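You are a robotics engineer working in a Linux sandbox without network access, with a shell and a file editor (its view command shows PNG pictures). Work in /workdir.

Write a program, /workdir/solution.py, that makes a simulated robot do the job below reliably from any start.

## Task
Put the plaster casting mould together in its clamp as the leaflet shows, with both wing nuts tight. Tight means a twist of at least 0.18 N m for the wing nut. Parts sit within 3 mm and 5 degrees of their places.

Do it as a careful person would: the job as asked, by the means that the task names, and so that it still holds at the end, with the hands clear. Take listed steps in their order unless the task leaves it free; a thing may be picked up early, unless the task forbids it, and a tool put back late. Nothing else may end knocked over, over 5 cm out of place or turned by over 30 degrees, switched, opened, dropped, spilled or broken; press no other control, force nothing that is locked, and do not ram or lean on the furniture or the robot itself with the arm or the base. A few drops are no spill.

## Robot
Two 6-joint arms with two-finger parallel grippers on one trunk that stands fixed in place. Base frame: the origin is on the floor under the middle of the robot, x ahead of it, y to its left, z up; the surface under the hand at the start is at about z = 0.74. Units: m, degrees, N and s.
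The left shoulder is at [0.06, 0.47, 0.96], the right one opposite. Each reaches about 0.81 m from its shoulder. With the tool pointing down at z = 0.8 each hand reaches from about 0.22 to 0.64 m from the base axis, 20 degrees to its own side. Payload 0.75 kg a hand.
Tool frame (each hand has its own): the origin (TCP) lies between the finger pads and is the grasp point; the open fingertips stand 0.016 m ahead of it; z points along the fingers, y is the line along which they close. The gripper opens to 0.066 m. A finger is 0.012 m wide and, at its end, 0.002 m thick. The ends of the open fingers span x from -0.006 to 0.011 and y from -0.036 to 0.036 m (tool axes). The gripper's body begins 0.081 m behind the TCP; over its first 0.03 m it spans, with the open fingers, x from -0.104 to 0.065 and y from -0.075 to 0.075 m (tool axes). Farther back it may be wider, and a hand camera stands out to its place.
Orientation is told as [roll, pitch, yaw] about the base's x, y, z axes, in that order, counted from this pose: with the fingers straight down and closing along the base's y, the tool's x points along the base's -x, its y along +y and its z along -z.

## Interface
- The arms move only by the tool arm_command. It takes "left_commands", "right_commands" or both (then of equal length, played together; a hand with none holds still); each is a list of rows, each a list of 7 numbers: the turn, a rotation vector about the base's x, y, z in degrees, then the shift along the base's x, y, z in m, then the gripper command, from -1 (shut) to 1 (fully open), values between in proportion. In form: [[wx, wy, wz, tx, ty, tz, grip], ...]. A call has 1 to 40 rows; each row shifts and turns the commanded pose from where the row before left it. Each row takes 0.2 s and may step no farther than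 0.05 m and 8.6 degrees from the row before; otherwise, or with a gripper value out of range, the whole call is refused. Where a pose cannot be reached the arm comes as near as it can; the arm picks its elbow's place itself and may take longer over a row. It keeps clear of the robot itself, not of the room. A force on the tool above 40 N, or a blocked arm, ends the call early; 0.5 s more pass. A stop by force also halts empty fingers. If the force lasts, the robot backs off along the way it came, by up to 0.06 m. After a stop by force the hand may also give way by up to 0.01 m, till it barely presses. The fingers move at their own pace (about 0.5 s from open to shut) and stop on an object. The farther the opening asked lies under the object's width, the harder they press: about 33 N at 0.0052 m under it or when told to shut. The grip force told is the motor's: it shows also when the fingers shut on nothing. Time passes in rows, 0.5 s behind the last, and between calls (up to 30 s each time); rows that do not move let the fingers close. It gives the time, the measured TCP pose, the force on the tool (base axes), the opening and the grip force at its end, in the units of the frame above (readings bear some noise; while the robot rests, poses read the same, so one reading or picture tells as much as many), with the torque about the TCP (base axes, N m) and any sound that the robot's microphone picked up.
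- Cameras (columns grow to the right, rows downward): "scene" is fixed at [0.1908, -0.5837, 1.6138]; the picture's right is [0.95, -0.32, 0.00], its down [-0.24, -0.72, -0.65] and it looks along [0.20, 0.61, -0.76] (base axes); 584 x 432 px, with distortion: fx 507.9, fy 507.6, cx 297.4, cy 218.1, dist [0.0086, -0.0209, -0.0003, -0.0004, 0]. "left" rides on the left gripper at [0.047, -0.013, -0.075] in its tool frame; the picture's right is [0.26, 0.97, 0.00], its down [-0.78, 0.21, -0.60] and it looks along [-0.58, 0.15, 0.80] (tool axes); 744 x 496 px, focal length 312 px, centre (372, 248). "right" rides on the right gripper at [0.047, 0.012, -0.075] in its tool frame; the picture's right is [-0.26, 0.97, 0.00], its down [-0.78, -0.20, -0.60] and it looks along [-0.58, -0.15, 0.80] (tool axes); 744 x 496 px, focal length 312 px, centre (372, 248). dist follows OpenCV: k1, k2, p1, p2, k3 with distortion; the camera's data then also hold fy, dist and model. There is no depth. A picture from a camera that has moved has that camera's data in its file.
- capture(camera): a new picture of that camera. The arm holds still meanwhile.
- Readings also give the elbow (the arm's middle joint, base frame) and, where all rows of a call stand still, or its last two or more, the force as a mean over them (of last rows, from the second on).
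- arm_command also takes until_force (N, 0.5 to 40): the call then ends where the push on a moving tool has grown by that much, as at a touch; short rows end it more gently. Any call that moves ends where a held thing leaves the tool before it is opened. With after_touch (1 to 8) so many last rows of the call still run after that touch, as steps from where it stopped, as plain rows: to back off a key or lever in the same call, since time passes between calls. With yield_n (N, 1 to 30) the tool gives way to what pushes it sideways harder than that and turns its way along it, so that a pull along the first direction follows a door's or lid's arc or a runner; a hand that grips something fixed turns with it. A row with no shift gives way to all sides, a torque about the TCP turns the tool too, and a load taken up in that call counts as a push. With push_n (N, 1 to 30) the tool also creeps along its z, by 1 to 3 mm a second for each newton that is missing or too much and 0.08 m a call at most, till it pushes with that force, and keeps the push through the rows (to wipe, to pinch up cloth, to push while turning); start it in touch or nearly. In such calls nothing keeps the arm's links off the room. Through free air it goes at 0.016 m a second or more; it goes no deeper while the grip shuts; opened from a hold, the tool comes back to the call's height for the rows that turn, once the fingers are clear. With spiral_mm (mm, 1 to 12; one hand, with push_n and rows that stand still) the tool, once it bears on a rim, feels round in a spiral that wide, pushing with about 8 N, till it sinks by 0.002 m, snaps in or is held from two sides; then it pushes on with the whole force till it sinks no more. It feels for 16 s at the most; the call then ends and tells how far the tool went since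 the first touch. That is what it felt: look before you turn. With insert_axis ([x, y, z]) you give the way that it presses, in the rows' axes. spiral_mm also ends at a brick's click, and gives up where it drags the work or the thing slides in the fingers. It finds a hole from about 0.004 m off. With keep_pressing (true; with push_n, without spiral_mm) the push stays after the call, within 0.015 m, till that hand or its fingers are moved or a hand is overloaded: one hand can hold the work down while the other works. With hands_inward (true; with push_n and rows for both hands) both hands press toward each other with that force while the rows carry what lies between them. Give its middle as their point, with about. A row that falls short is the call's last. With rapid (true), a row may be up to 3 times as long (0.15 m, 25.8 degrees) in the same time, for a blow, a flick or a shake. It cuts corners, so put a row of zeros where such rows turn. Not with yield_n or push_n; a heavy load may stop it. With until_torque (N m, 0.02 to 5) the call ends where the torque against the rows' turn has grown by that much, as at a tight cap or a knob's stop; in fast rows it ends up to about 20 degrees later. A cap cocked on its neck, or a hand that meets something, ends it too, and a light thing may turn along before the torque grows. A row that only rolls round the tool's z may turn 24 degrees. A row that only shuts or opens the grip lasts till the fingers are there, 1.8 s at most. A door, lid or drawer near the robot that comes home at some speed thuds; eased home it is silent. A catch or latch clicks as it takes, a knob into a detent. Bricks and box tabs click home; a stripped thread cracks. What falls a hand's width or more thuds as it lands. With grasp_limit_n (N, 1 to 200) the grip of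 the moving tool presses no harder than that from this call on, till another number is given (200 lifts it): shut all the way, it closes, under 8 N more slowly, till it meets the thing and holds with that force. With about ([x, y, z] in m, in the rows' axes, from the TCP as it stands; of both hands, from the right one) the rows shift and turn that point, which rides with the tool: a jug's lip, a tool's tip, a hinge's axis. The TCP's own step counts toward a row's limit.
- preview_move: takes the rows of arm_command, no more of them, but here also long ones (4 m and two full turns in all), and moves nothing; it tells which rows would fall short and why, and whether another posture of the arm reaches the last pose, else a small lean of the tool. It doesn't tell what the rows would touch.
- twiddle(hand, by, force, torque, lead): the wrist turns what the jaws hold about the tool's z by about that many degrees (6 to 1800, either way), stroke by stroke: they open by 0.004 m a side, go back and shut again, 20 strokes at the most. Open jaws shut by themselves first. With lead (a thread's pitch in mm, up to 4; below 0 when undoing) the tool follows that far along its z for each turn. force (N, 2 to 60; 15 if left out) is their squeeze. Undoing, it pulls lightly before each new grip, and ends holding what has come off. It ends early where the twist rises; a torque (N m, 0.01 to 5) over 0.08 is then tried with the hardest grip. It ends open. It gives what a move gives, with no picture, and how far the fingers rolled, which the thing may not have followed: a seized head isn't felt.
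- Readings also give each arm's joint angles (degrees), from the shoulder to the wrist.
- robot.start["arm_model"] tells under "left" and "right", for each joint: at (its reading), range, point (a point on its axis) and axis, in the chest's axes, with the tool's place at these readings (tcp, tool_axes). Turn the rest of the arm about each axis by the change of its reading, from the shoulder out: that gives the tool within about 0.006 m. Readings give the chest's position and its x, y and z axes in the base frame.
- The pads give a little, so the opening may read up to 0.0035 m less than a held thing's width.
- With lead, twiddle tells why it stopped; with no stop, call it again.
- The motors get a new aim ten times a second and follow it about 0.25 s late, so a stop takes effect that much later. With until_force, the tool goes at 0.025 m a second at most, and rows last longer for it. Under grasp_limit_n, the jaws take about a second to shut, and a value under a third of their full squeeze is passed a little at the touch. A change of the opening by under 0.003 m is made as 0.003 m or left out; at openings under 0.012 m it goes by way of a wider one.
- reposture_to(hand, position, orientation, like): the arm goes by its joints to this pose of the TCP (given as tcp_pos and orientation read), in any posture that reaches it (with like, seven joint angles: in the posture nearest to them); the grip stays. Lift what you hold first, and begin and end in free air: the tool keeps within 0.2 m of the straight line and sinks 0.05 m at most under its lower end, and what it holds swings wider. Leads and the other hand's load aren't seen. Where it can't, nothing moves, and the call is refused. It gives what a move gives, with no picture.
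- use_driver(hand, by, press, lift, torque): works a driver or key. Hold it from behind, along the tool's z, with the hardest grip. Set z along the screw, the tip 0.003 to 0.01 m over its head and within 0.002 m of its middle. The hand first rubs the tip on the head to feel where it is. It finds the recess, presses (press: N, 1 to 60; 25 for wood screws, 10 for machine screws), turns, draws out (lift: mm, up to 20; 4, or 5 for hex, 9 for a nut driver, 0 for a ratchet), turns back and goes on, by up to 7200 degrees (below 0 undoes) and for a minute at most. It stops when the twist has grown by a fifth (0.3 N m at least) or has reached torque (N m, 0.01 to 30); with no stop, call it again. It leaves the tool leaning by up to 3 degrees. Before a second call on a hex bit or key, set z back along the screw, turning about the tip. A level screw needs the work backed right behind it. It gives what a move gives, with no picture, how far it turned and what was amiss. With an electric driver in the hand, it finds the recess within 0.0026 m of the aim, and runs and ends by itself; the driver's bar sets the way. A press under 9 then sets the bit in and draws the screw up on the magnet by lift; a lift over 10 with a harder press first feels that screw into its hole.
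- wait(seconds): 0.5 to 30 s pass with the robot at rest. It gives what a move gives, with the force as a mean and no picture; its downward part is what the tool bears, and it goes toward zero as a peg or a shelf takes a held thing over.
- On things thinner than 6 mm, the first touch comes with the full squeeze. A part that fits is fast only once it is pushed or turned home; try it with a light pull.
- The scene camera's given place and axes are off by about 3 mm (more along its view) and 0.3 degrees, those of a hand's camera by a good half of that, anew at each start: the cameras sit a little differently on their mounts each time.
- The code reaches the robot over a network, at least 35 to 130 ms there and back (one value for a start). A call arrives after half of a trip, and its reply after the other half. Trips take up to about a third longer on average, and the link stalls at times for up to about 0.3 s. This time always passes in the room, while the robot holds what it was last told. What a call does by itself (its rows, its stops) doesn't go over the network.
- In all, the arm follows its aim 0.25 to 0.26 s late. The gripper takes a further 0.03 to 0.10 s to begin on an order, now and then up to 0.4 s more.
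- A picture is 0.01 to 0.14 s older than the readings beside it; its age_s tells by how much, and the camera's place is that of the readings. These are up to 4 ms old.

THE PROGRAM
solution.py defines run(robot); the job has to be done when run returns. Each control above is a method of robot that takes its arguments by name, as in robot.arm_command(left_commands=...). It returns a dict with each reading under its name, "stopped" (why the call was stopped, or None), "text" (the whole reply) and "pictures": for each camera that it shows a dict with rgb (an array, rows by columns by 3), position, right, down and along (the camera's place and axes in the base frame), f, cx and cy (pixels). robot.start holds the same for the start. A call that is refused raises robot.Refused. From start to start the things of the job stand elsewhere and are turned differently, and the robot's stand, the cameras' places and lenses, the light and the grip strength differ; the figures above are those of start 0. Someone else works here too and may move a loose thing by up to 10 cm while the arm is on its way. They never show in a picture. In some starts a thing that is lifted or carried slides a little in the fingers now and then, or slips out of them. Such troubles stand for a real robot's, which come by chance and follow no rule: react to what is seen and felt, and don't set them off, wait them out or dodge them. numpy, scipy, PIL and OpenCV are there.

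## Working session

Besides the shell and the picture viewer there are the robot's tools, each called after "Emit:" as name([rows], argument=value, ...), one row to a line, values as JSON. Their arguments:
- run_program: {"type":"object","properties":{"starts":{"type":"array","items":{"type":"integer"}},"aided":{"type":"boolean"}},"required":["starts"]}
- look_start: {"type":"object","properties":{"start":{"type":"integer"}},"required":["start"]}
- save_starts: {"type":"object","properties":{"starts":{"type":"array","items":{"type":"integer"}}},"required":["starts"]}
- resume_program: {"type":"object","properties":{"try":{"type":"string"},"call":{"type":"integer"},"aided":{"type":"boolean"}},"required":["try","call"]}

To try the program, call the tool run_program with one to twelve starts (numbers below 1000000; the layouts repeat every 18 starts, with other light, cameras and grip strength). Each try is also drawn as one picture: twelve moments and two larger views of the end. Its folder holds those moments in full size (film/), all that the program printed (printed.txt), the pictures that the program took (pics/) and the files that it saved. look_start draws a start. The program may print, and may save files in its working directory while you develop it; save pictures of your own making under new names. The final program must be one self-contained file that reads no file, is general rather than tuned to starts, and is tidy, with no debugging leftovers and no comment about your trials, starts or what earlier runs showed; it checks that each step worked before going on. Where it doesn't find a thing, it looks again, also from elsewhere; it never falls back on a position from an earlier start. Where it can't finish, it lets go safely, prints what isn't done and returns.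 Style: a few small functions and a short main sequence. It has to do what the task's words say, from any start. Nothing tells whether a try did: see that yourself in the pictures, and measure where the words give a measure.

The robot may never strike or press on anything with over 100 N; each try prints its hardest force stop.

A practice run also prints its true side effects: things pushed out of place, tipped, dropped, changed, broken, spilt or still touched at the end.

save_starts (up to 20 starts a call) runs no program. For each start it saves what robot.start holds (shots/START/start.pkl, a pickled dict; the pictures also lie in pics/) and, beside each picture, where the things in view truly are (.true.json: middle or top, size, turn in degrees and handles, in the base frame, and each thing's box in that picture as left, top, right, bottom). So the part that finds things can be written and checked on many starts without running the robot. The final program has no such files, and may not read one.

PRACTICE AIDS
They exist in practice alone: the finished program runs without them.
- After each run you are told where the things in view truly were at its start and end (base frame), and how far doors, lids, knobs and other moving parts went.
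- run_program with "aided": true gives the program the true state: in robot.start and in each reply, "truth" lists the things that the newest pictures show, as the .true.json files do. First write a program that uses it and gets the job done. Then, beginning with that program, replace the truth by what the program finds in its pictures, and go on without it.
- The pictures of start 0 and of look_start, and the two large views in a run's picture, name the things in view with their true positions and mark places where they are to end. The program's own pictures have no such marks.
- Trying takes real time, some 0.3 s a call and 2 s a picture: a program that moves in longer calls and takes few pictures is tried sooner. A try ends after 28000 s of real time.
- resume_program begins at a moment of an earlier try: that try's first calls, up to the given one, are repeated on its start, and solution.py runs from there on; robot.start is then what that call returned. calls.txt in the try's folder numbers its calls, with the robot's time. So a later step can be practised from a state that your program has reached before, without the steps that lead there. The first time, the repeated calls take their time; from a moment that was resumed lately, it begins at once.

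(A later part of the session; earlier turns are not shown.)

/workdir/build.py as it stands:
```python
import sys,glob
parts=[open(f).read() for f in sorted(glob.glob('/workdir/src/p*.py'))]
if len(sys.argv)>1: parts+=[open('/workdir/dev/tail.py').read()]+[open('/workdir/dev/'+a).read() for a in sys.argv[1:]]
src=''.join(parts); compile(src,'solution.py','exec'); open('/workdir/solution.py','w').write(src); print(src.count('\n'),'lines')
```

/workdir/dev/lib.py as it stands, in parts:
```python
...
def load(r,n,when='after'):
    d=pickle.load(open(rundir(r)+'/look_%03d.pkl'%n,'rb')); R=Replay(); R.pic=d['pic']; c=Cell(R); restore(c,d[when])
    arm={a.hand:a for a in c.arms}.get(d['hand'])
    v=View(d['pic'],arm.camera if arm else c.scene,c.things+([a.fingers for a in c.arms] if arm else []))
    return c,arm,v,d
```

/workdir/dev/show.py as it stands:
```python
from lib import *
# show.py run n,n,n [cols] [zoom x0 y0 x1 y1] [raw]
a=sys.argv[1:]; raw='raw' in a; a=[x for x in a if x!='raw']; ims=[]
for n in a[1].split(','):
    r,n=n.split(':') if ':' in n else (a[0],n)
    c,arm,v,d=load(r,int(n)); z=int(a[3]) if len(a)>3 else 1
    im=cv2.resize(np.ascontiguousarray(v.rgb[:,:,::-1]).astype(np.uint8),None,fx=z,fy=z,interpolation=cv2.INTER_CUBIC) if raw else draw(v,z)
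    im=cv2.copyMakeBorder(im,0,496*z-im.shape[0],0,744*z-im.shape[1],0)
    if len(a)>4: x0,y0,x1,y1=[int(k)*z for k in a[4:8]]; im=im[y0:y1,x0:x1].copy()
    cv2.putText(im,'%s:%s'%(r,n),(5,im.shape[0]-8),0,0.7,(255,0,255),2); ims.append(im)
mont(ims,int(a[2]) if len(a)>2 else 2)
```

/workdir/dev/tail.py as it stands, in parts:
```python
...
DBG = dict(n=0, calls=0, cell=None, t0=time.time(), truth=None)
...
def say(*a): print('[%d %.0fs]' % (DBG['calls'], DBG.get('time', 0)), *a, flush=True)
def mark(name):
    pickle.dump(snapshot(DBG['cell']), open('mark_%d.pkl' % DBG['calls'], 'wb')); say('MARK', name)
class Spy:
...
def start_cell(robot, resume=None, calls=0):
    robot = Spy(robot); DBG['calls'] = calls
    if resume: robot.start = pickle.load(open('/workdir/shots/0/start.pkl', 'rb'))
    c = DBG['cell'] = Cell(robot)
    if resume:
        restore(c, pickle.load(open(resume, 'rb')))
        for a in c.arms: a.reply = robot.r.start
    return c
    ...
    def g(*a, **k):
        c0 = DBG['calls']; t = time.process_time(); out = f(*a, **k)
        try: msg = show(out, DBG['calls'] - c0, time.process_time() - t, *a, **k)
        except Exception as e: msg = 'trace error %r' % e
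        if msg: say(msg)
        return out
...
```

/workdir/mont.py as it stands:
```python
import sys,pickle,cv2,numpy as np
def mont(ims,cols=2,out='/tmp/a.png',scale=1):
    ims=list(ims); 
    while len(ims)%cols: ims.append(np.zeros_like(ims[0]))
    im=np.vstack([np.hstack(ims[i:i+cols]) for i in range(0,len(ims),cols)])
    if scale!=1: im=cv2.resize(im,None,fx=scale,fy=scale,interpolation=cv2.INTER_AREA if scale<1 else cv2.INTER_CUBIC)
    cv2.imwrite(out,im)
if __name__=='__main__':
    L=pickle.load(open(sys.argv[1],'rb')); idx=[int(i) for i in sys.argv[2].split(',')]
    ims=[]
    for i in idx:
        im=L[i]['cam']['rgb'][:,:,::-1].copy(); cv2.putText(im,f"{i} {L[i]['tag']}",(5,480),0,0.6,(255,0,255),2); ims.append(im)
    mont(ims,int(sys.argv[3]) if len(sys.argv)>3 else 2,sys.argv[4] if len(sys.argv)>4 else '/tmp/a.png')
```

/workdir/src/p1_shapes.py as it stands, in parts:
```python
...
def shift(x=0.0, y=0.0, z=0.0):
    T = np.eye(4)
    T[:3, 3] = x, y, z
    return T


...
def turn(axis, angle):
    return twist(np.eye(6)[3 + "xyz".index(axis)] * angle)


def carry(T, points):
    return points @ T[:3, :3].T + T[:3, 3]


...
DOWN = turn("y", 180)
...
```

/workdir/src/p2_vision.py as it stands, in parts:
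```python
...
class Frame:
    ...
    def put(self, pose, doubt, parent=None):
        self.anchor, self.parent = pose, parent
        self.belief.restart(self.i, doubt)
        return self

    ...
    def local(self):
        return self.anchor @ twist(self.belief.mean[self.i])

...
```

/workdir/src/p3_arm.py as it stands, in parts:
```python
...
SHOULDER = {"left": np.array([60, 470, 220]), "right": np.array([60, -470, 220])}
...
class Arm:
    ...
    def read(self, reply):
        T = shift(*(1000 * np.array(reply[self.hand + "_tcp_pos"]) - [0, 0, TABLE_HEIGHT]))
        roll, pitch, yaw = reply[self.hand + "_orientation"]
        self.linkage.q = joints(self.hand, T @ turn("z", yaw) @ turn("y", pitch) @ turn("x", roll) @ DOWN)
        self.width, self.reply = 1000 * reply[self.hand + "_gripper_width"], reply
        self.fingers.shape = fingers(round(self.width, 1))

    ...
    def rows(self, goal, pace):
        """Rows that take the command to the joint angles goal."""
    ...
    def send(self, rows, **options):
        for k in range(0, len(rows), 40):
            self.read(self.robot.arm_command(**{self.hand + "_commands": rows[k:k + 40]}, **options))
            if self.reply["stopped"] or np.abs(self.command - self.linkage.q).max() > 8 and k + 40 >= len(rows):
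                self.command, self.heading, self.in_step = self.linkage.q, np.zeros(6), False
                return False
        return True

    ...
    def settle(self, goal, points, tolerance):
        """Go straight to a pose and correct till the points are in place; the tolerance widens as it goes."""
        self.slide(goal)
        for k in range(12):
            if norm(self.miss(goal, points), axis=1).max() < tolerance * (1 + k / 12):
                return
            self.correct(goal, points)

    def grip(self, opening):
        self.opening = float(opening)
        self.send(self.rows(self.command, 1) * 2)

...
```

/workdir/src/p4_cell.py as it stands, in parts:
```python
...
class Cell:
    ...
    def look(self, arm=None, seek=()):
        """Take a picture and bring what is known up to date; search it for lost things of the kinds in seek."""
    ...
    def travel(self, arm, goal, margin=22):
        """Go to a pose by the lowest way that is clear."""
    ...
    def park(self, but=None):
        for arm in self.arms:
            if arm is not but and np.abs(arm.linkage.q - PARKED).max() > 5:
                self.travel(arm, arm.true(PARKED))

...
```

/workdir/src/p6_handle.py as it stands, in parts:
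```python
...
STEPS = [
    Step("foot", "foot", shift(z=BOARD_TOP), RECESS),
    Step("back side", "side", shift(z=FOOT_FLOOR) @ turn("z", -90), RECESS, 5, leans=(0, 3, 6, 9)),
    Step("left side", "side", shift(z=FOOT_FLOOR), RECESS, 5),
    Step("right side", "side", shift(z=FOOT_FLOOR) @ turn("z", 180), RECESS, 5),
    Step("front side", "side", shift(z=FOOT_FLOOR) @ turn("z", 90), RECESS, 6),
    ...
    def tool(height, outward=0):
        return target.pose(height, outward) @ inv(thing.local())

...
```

View /workdir/runs/017_start0/film.png

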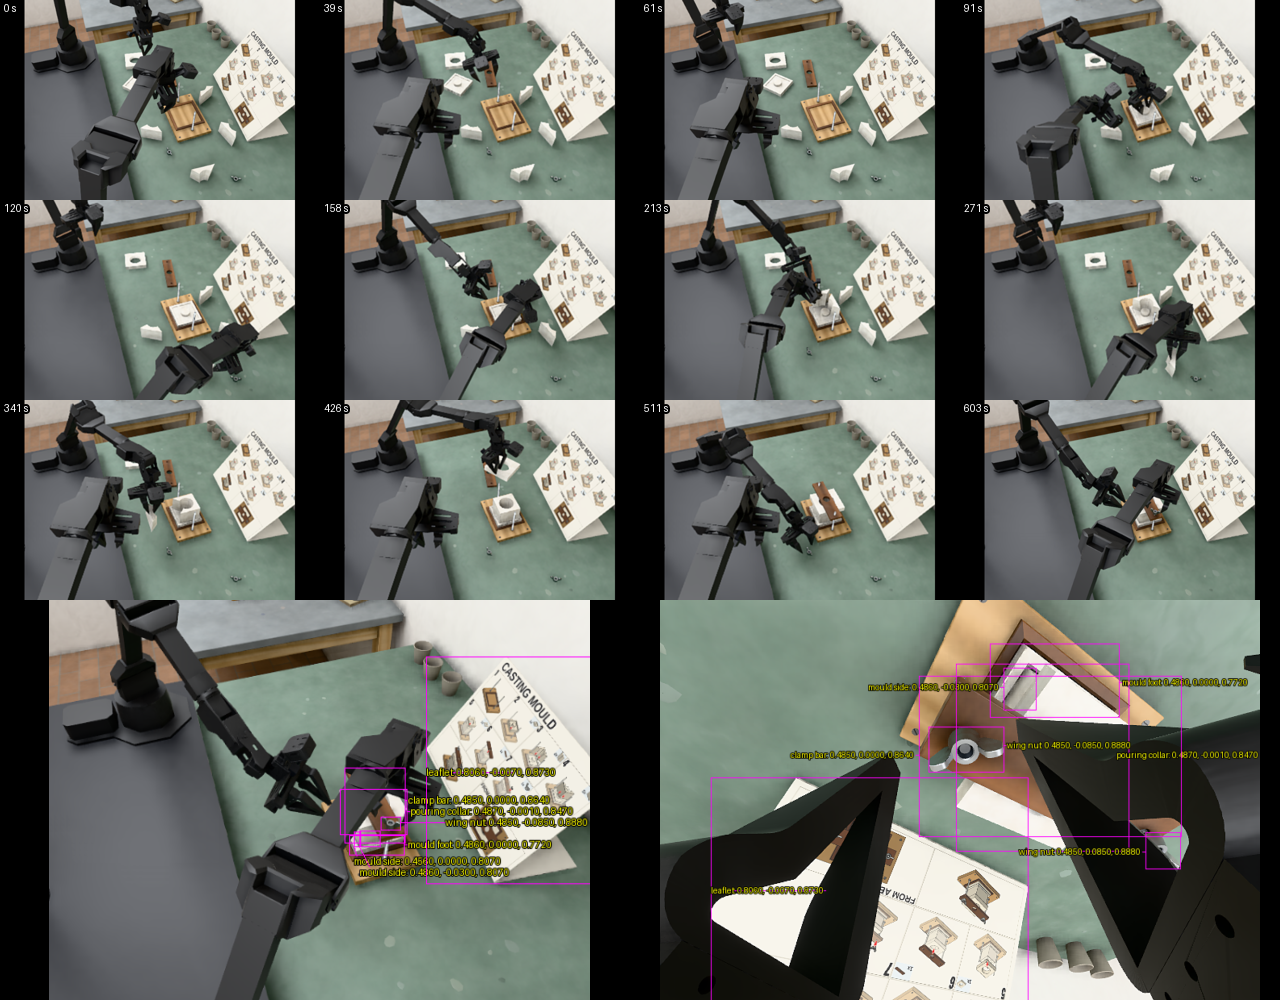

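```bash
cd /workdir/dev; python show.py 17 15,34,55,74,91,104,120,135,149 3 2 170 0 570 290; cat e5.py
```

```text
def state(a,tag=''):
    r=a.reply; T=a.tool.pose(); say(tag,'tip',carry(T,TIP),'w %.1f'%a.width,'q7 %.1f'%a.linkage.q[5],'lag',(a.command-a.linkage.q).round(2),'F',r[a.hand+'_contact_force'],'Tz %.2f'%(T[:3,2]@r[a.hand+'_torque']))
def run(robot):
    c=start_cell(robot,'/workdir/runs/012_start0/mark_63.pkl',63)
    a=c.arms[1]; nut=a.load; rod=lambda:c.clamp.pose()@shift(0,-ROD_Y,ROD_TOP)
    def rel():
        L=nut.local(); say('   nut z %.2f yaw %.0f'%(L[2,3]-ROD_TOP,np.degrees(np.arctan2(L[1,0],L[0,0]))%180),nut.score)
    a.grip(54); a.load=None
    L=inv(c.clamp.pose())@nut.pose(); nut.put(shift(0,-ROD_Y,L[2,3])@turn('z',np.degrees(np.arctan2(L[1,0],L[0,0]))),np.array([.2,.2,1,.3,.3,10]),c.clamp)
    c.look(a); rel()
    a.slide(shift(z=25)@a.tool.pose())
    away=rod()[:3,3]-SHOULDER['right']; az=np.degrees(np.arctan2(away[1],away[0]))
    hub=np.array([0,0,16.])
    def pose(z,roll,tilt=30): return shift(*nut.pose()[:3,3])@shift(z=z)@turn('z',az)@turn('y',-tilt)@DOWN@turn('z',roll)@shift(*-hub)
    c.travel(a,pose(35,0)); c.look(a); rel()
    a.slide(pose(12,0)); a.settle(pose(12,0),hub,1.2); c.look(a); rel(); a.settle(pose(12,0),hub,1.2); state(a)
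    mark('spanner')
    def roll(to,opening,**k):
        a.opening=opening; g=a.command.copy(); g[5]=to; return a.rows(g,1)
    for k in range(6):
        # angle of wings in tool frame
        w=inv(a.tool.pose())[:3,:3]@nut.pose()[:3,1]; ahead=np.degrees(np.arctan2(-w[0],w[1]))
        wing=a.linkage.q[5]+ahead; first=(wing-75+165)%180-165
        a.send(roll(first,52)); a.grip(26); state(a,'closed')
        a.send(roll(first+140,26)); state(a,'mid')
        end=min(165,first+50+180); a.send(roll(end,26)); state(a,'end')
        nut.put(nut.local()@turn('z',-(end-first-50))@shift(z=-0.6),np.array([.2,.2,1,.3,.3,15]),c.clamp)
        a.grip(52); c.look(a); rel()
    mark('done')
```

View /tmp/a.png

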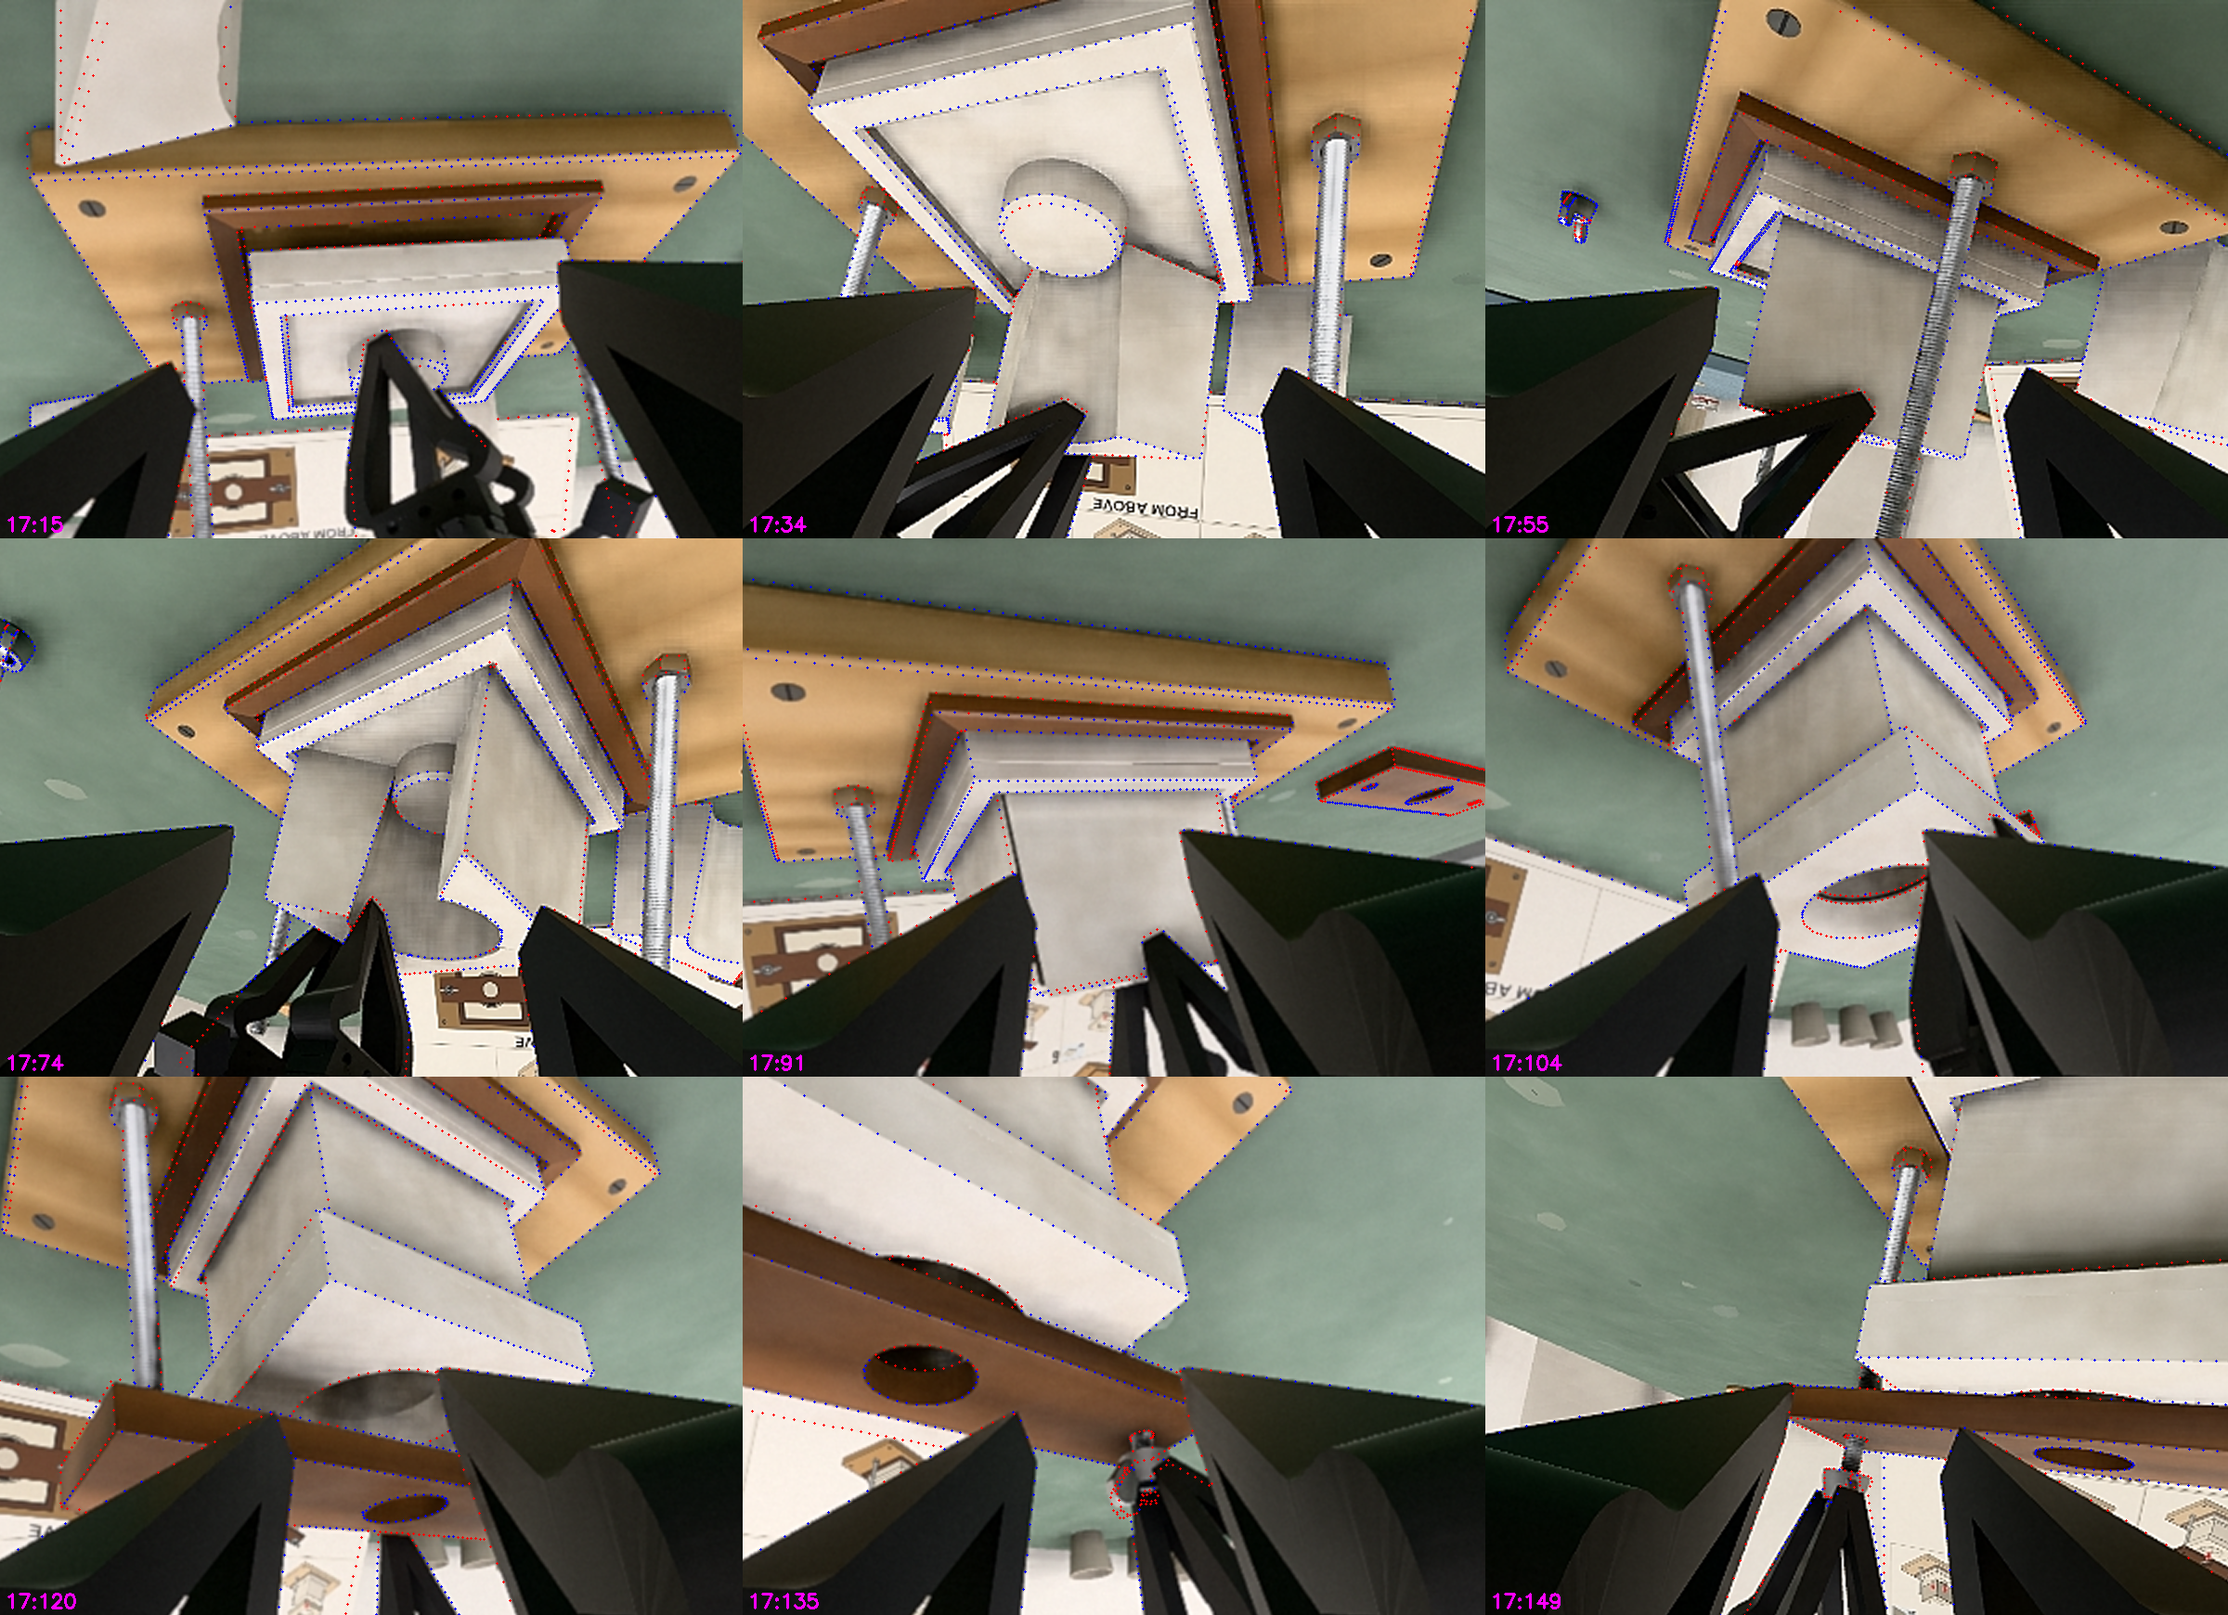

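```bash
cd /workdir; cat > dev/e9.py <<'E'
def state(a,tag=''):
    r=a.reply; T=a.tool.pose(); say(tag,'w %.1f'%a.width,'q7 %.1f'%a.linkage.q[5],'lag',(a.command-a.linkage.q).round(2),'F',r[a.hand+'_contact_force'],'Tz %.2f'%(T[:3,2]@r[a.hand+'_torque']))
def yaw(T): return np.degrees(np.arctan2(T[1,0],T[0,0]))
def run(robot):
    c=start_cell(robot,'/workdir/runs/017_start0/mark_379.pkl',379)
    a=c.arms[1]; nut=[t for t in c.things if t.seat is STEPS[8]][0]
    nut.put(nut.anchor@turn('z',45),np.array([.2,.2,1,.3,.3,10]),c.clamp)
    def rel():
        L=nut.local(); tr=[x for x in DBG['truth'] if 'nut' in x['name'] or 'bar' in x['name']]
        say('   nut z %.2f yaw %.0f'%(L[2,3],yaw(L)%180),nut.score,[(x['centre'][2],x['yaw'],x['tilt']) for x in tr])
    c.park(but=a)
    away=nut.pose()[:3,3]-SHOULDER['right']; az=np.degrees(np.arctan2(away[1],away[0]))
    hub=np.array([0,0,16.])
    def pose(z,roll,tilt=5): return shift(*nut.pose()[:3,3])@shift(z=z)@turn('z',az)@turn('y',-tilt)@DOWN@turn('z',roll)@shift(*-hub)
    a.opening=52; c.travel(a,pose(35,0)); c.look(a); rel()
    a.settle(pose(9,0),hub,1.2); c.look(a); rel(); state(a)
    def roll(to,opening,pace=1):
        a.opening=opening; g=a.command.copy(); g[5]=to; return a.rows(g,pace)
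    for k in range(20):
        w=inv(a.tool.pose())[:3,:3]@nut.pose()[:3,1]; wing=a.linkage.q[5]+np.degrees(np.arctan2(-w[0],w[1]))
        first=(wing-60+160)%180-160
        a.send(roll(first,52)); 
        T=a.tool.pose(); a.settle(shift(*(nut.pose()[:3,3]+[0,0,9]-carry(T,hub)))@T,hub,1.2)
        a.grip(26); end=min(165,first+210)
        if nut.local()[2,3]<131.3:
            mark('near')
            for x in np.arange(first+10,end,10):
                a.send(roll(x,26)); state(a,'step')
                if abs(a.tool.pose()[:3,2]@a.reply['right_torque'])>0.3: end=x; break
        else:
            a.send(roll(end,26),until_torque=0.3); state(a,'end'); end=a.linkage.q[5]
        tight=abs(a.tool.pose()[:3,2]@a.reply['right_torque'])>0.3
        if tight: break
        nut.put(nut.local()@turn('z',-(end-first-30))@shift(z=-1.25*(end-first-30)/360),np.array([.2,.2,.4,.3,.3,10]),c.clamp)
        a.grip(52); c.look(a); rel()
    mark('tight'); print(a.reply['text'])
    for k in range(25):
        a.send(roll(a.command[5]+2,26)); state(a,'more')
        if abs(a.tool.pose()[:3,2]@a.reply['right_torque'])>1.5: break
    print(a.reply['text'])
    a.send(roll(a.command[5]-10,26)); a.grip(52); c.look(a); rel()
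E
python build.py e9.py
```

```text
1365 lines
```

Emit:
resume_program(try="017_start0", call=379, aided=true)

```text
start 0: the program crashed; ended at 608 s after 2 calls; force stops 0; side effects: none; picture: runs/018_start0/film.png
truly, at the start (base frame, m): mould foot middle [0.335, 0.266, 0.754], turned 130.0 degrees; mould side middle [0.441, -0.287, 0.775], turned 176.0 degrees; mould side middle [0.316, -0.048, 0.775], turned -31.0 degrees; mould side middle [0.613, 0.074, 0.775], turned 25.0 degrees; mould side middle [0.619, -0.157, 0.775], turned -78.0 degrees; pouring collar middle [0.369, 0.452, 0.751], turned 80.0 degrees; clamp bar middle [0.518, 0.3, 0.746], turned 78.0 degrees; wing nut middle [0.555, -0.333, 0.75], turned -33.0 degrees; wing nut middle [0.357, -0.148, 0.75], turned 101.0 degrees
truly, at the end (base frame, m): mould foot middle [0.486, 0.0, 0.772], turned -180.0 degrees; mould side middle [0.517, 0.0, 0.807], turned 90.0 degrees; mould side middle [0.456, 0.0, 0.807], turned -90.0 degrees; mould side middle [0.486, -0.03, 0.807], turned 0.0 degrees; pouring collar middle [0.487, -0.001, 0.847], turned -90.0 degrees; clamp bar middle [0.485, 0.0, 0.864], turned 90.0 degrees; wing nut middle [0.485, -0.085, 0.888], turned -44.0 degrees; wing nut middle [0.485, 0.085, 0.888], turned 92.0 degrees; leaflet middle [0.806, -0.007, 0.873], turned -97.0 degrees
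Traceback (most recent call last):
  File "solution.py", line 1339, in run
    a.opening=52; c.travel(a,pose(35,0)); c.look(a); rel()
                  ~~~~~~~~^^^^^^^^^^^^^^
  File "solution.py", line 878, in travel
    raise Trouble("the arm was stopped on its way")
<run_path>.Trouble: the arm was stopped on its way
```

```bash
cd /workdir; cat runs/018_start0/printed.txt | head; tail -4 runs/018_start0/calls.txt; cd dev; python - <<'E'
from lib import *
for n in (150,152,154,156):
    c,arm,v,d=load(17,n); print(n,arm.linkage.q,'cmd-q',arm.command-arm.linkage.q,arm.in_step)
a=c.arms[0]; print(a.linkage.q,a.command-a.linkage.q,a.in_step)
E
```

```text
Traceback (most recent call last):
  File "solution.py", line 1339, in run
    a.opening=52; c.travel(a,pose(35,0)); c.look(a); rel()
                  ~~~~~~~~^^^^^^^^^^^^^^
  File "solution.py", line 878, in travel
    raise Trouble("the arm was stopped on its way")
378 601.8 s capture
379 602.6 s capture
380 606.8 s arm_command
381 607.6 s arm_command
150 [43.1 46.2 47.4 -2.2 81.2  1.1] cmd-q [-0.4 -0.9  0.1  0.2 -0.1 -0.3] True
152 [43.  44.5 51.9 -1.6 76.9 -0.5] cmd-q [-0.2  0.8 -4.3 -0.4  4.2  1.3] True
154 [43.1 44.3 52.3 -1.8 76.6  0.2] cmd-q [ 0.4  1.7 -5.1 -0.8  4.9  1.8] True
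156 [43.1 42.4 49.  -2.5 85.4  0.6] cmd-q [ 0.3  0.6 -7.2 -0.2  3.2  1.5] True
[ 65.   25.6 101.8 -85.7  20.8 101. ] [ 0.2 -0.5 -0.5 -0.6  0.2  1. ] True
```

```bash
cd /workdir; cat > dev/ed.py <<'E'
def sub(p,*pairs):
    p='/workdir/'+p; s=open(p).read()
    for a,b in pairs:
        assert s.count(a)==1,(p,a,s.count(a)); s=s.replace(a,b)
    open(p,'w').write(s)
def cut(p,a,b,new):
    p='/workdir/'+p; s=open(p).read(); i=s.index(a); j=s.index(b,i) if b else len(s); open(p,'w').write(s[:i]+new+s[j:])
E
cd dev; python - <<'E'
from ed import *
sub('src/p3_arm.py',('''            if self.reply["stopped"] or np.abs(self.command - self.linkage.q).max() > 8 and k + 40 >= len(rows):
''','''            if self.reply["stopped"] or "push_n" in options or np.abs(self.command - self.linkage.q).max() > 8 and k + 40 >= len(rows):
'''))
sub('dev/e9.py',("    c.park(but=a)\n","    a.in_step=False; c.park(but=a)\n"))
E
cd ..; python build.py e9.py
```

```text
1365 lines
```

Emit:
resume_program(try="017_start0", call=379, aided=true)

```text
start 0: the program crashed; ended at 610 s after 5 calls; force stops 0; side effects: none; picture: runs/019_start0/film.png
truly, at the start (base frame, m): mould foot middle [0.335, 0.266, 0.754], turned 130.0 degrees; mould side middle [0.441, -0.287, 0.775], turned 176.0 degrees; mould side middle [0.316, -0.048, 0.775], turned -31.0 degrees; mould side middle [0.613, 0.074, 0.775], turned 25.0 degrees; mould side middle [0.619, -0.157, 0.775], turned -78.0 degrees; pouring collar middle [0.369, 0.452, 0.751], turned 80.0 degrees; clamp bar middle [0.518, 0.3, 0.746], turned 78.0 degrees; wing nut middle [0.555, -0.333, 0.75], turned -33.0 degrees; wing nut middle [0.357, -0.148, 0.75], turned 101.0 degrees
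truly, at the end (base frame, m): mould foot middle [0.486, 0.0, 0.772], turned -180.0 degrees; mould side middle [0.517, 0.0, 0.807], turned 90.0 degrees; mould side middle [0.456, 0.0, 0.807], turned -90.0 degrees; mould side middle [0.486, -0.03, 0.807], turned 0.0 degrees; pouring collar middle [0.487, -0.001, 0.847], turned -90.0 degrees; clamp bar middle [0.485, 0.0, 0.864], turned 90.0 degrees; wing nut middle [0.485, -0.085, 0.888], turned -44.0 degrees; wing nut middle [0.485, 0.085, 0.888], turned 92.0 degrees; leaflet middle [0.806, -0.007, 0.873], turned -97.0 degrees
[383 608s] look 1 right cl91 le79 co95 ba82 nu87 jump [ 1.  -0.5 -0.7 -0.1 -0.3 -0.1] 0.7s
[383 608s]    nut z 138.23 yaw 45 0.869604 [(0.864, 90.0, 0), (0.888, -44.0, 0), (0.888, 92.0, 0)]
Traceback (most recent call last):
  File "solution.py", line 1340, in run
    a.settle(pose(9,0),hub,1.2); c.look(a); rel(); state(a)
    ~~~~~~~~^^^^^^^^^^^^^^^^^^^
  File "solution.py", line 1304, in g
    c0 = DBG['calls']; t = time.process_time(); out = f(*a, **k)
                                                      ~^^^^^^^^^
  File "solution.py", line 770, in settle
    if norm(self.miss(goal, points), axis=1).max() < tolerance * (1 + k / 12):
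       ~~~~^^^^^^^^^^^^^^^^^^^^^^^^^^^^^^^^^
numpy.exceptions.AxisError: axis 1 is out of bounds for array of dimension 1
```

```bash
cd /workdir; cat runs/019_start0/printed.txt | grep -v "settle\|look" | cut -c1-200
```

```text
[383 608s]    nut z 138.23 yaw 45 0.869604 [(0.864, 90.0, 0), (0.888, -44.0, 0), (0.888, 92.0, 0)]
Traceback (most recent call last):
  File "solution.py", line 1340, in run
  File "solution.py", line 1304, in g
    c0 = DBG['calls']; t = time.process_time(); out = f(*a, **k)
                                                      ~^^^^^^^^^
numpy.exceptions.AxisError: axis 1 is out of bounds for array of dimension 1
```

```bash
cd /workdir; sed -i 's/,hub,1.2)/,hub[None],1.2)/g' dev/e9.py; python build.py e9.py
```

```text
1365 lines
```

Emit:
resume_program(try="017_start0", call=379, aided=true)

```text
start 0: the program ran to its end; ended at 834 s after 219 calls; force stops 0; side effects: none; picture: runs/020_start0/film.png
truly, at the start (base frame, m): mould foot middle [0.335, 0.266, 0.754], turned 130.0 degrees; mould side middle [0.441, -0.287, 0.775], turned 176.0 degrees; mould side middle [0.316, -0.048, 0.775], turned -31.0 degrees; mould side middle [0.613, 0.074, 0.775], turned 25.0 degrees; mould side middle [0.619, -0.157, 0.775], turned -78.0 degrees; pouring collar middle [0.369, 0.452, 0.751], turned 80.0 degrees; clamp bar middle [0.518, 0.3, 0.746], turned 78.0 degrees; wing nut middle [0.555, -0.333, 0.75], turned -33.0 degrees; wing nut middle [0.357, -0.148, 0.75], turned 101.0 degrees
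truly, at the end (base frame, m): mould foot middle [0.486, 0.0, 0.772], turned -180.0 degrees; mould side middle [0.517, 0.001, 0.807], turned 90.0 degrees; mould side middle [0.456, 0.001, 0.807], turned -90.0 degrees; mould side middle [0.486, -0.03, 0.807], turned 0.0 degrees; pouring collar middle [0.487, 0.0, 0.85], turned -89.0 degrees; clamp bar middle [0.485, 0.0, 0.868], turned 91.0 degrees; wing nut middle [0.485, -0.085, 0.878], turned 10.0 degrees; wing nut middle [0.485, 0.085, 0.891], turned 92.0 degrees; leaflet middle [0.806, -0.007, 0.873], turned -97.0 degrees
hand on something outside); the commanded pose is now the measured one
[592 829s] step w 27.0 q7 94.9 lag [0. 0. 0. 0. 0. 0.] F [0.4, 0.1, -1.4] Tz -0.21
[593 830s] STOPPED stopped in row 2 (right hand): the arm was blocked (hand on something outside); the commanded pose is now the measured one
[593 830s] step w 27.4 q7 96.0 lag [0. 0. 0. 0. 0. 0.] F [3.7, -1.2, -1.2] Tz -2.08
[593 830s] MARK tight
time_s: 830.0
left_tcp_pos: [0.1691, 0.2463, 1.0918]
left_orientation: [0.5, -1.1, -64.0]
left_contact_force: [-0.5, -0.2, -0.7]
left_torque: [0.01, 0.02, 0.01]
left_gripper_width: 0.0285
left_grasp_force: 0.1
left_joint angles: [64.4, -21.3, 0.0, 105.5, -0.5, 94.7, 0.3]
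left_elbow: [0.0371, 0.518, 1.2612]
right_tcp_pos: [0.4842, -0.0841, 0.8963]
right_orientation: [6.9, -6.4, -50.4]
right_contact_force: [3.7, -1.2, -1.2]
right_torque: [-0.43, 1.18, 2.06]
right_gripper_width: 0.0274
right_grasp_force: 3.5
right_joint angles: [44.7, 44.7, 0.0, 52.6, -7.1, 76.4, 95.9]
right_elbow: [0.24, -0.2923, 1.131]
right joints allow a turn about the tool's z of: [80.0, -270.0]
chest position: [0.0002, -0.0, 0.96]
chest axes: [[1.0, 0.0, -0.0003], [0.0, 1.0, -0.0001], [0.0003, 0.0001, 1.0]]
stops so far: 4
stopped in row 2 (right hand): the arm was blocked (hand on something outside); the commanded pose is now the measured one
[594 831s] more w 27.4 q7 96.0 lag [ 0.   0.  -0.1  0.   0.1  2. ] F [5.6, 5.4, 3.4] Tz -0.97
[595 832s] more w 27.4 q7 96.2 lag [-0.1  0.  -0.1  0.2  0.1  3.8] F [3.0, -1.7, -1.6] Tz -1.97
time_s: 831.5
left_tcp_pos: [0.1691, 0.2463, 1.0918]
left_orientation: [0.5, -1.1, -64.0]
left_contact_force: [0.2, -1.2, -0.3]
left_torque: [0.04, 0.02, 0.03]
left_gripper_width: 0.0285
left_grasp_force: 0.1
left_joint angles: [64.4, -21.3, 0.0, 105.5, -0.5, 94.7, 0.3]
left_elbow: [0.0371, 0.518, 1.2612]
right_tcp_pos: [0.4843, -0.084, 0.8964]
right_orientation: [7.0, -6.6, -50.5]
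right_contact_force: [3.0, -1.7, -1.6]
right_torque: [-0.15, 0.6, 1.97]
right_gripper_width: 0.0274
right_grasp_force: 3.9
right_joint angles: [44.8, 44.7, 0.0, 52.6, -7.3, 76.4, 96.2]
right_elbow: [0.24, -0.2923, 1.131]
right joints allow a turn about the tool's z of: [70.0, -270.0]
chest position: [0.0001, -0.0, 0.96]
chest axes: [[1.0, 0.0, -0.0001], [0.0, 1.0, 0.0], [0.0001, 0.0, 1.0]]
stops so far: 4
[598 833s] look 18 right cl95 le79 ba69 nu38 jump [ 1.2  1.   0.2 -0.2  0.3 -0. ] 0.6s
[598 833s]    nut z 128.97 yaw 24 0.37625536 [(0.868, 91.0, 5), (0.878, 10.0, 0), (0.891, 92.0, 5)]
```

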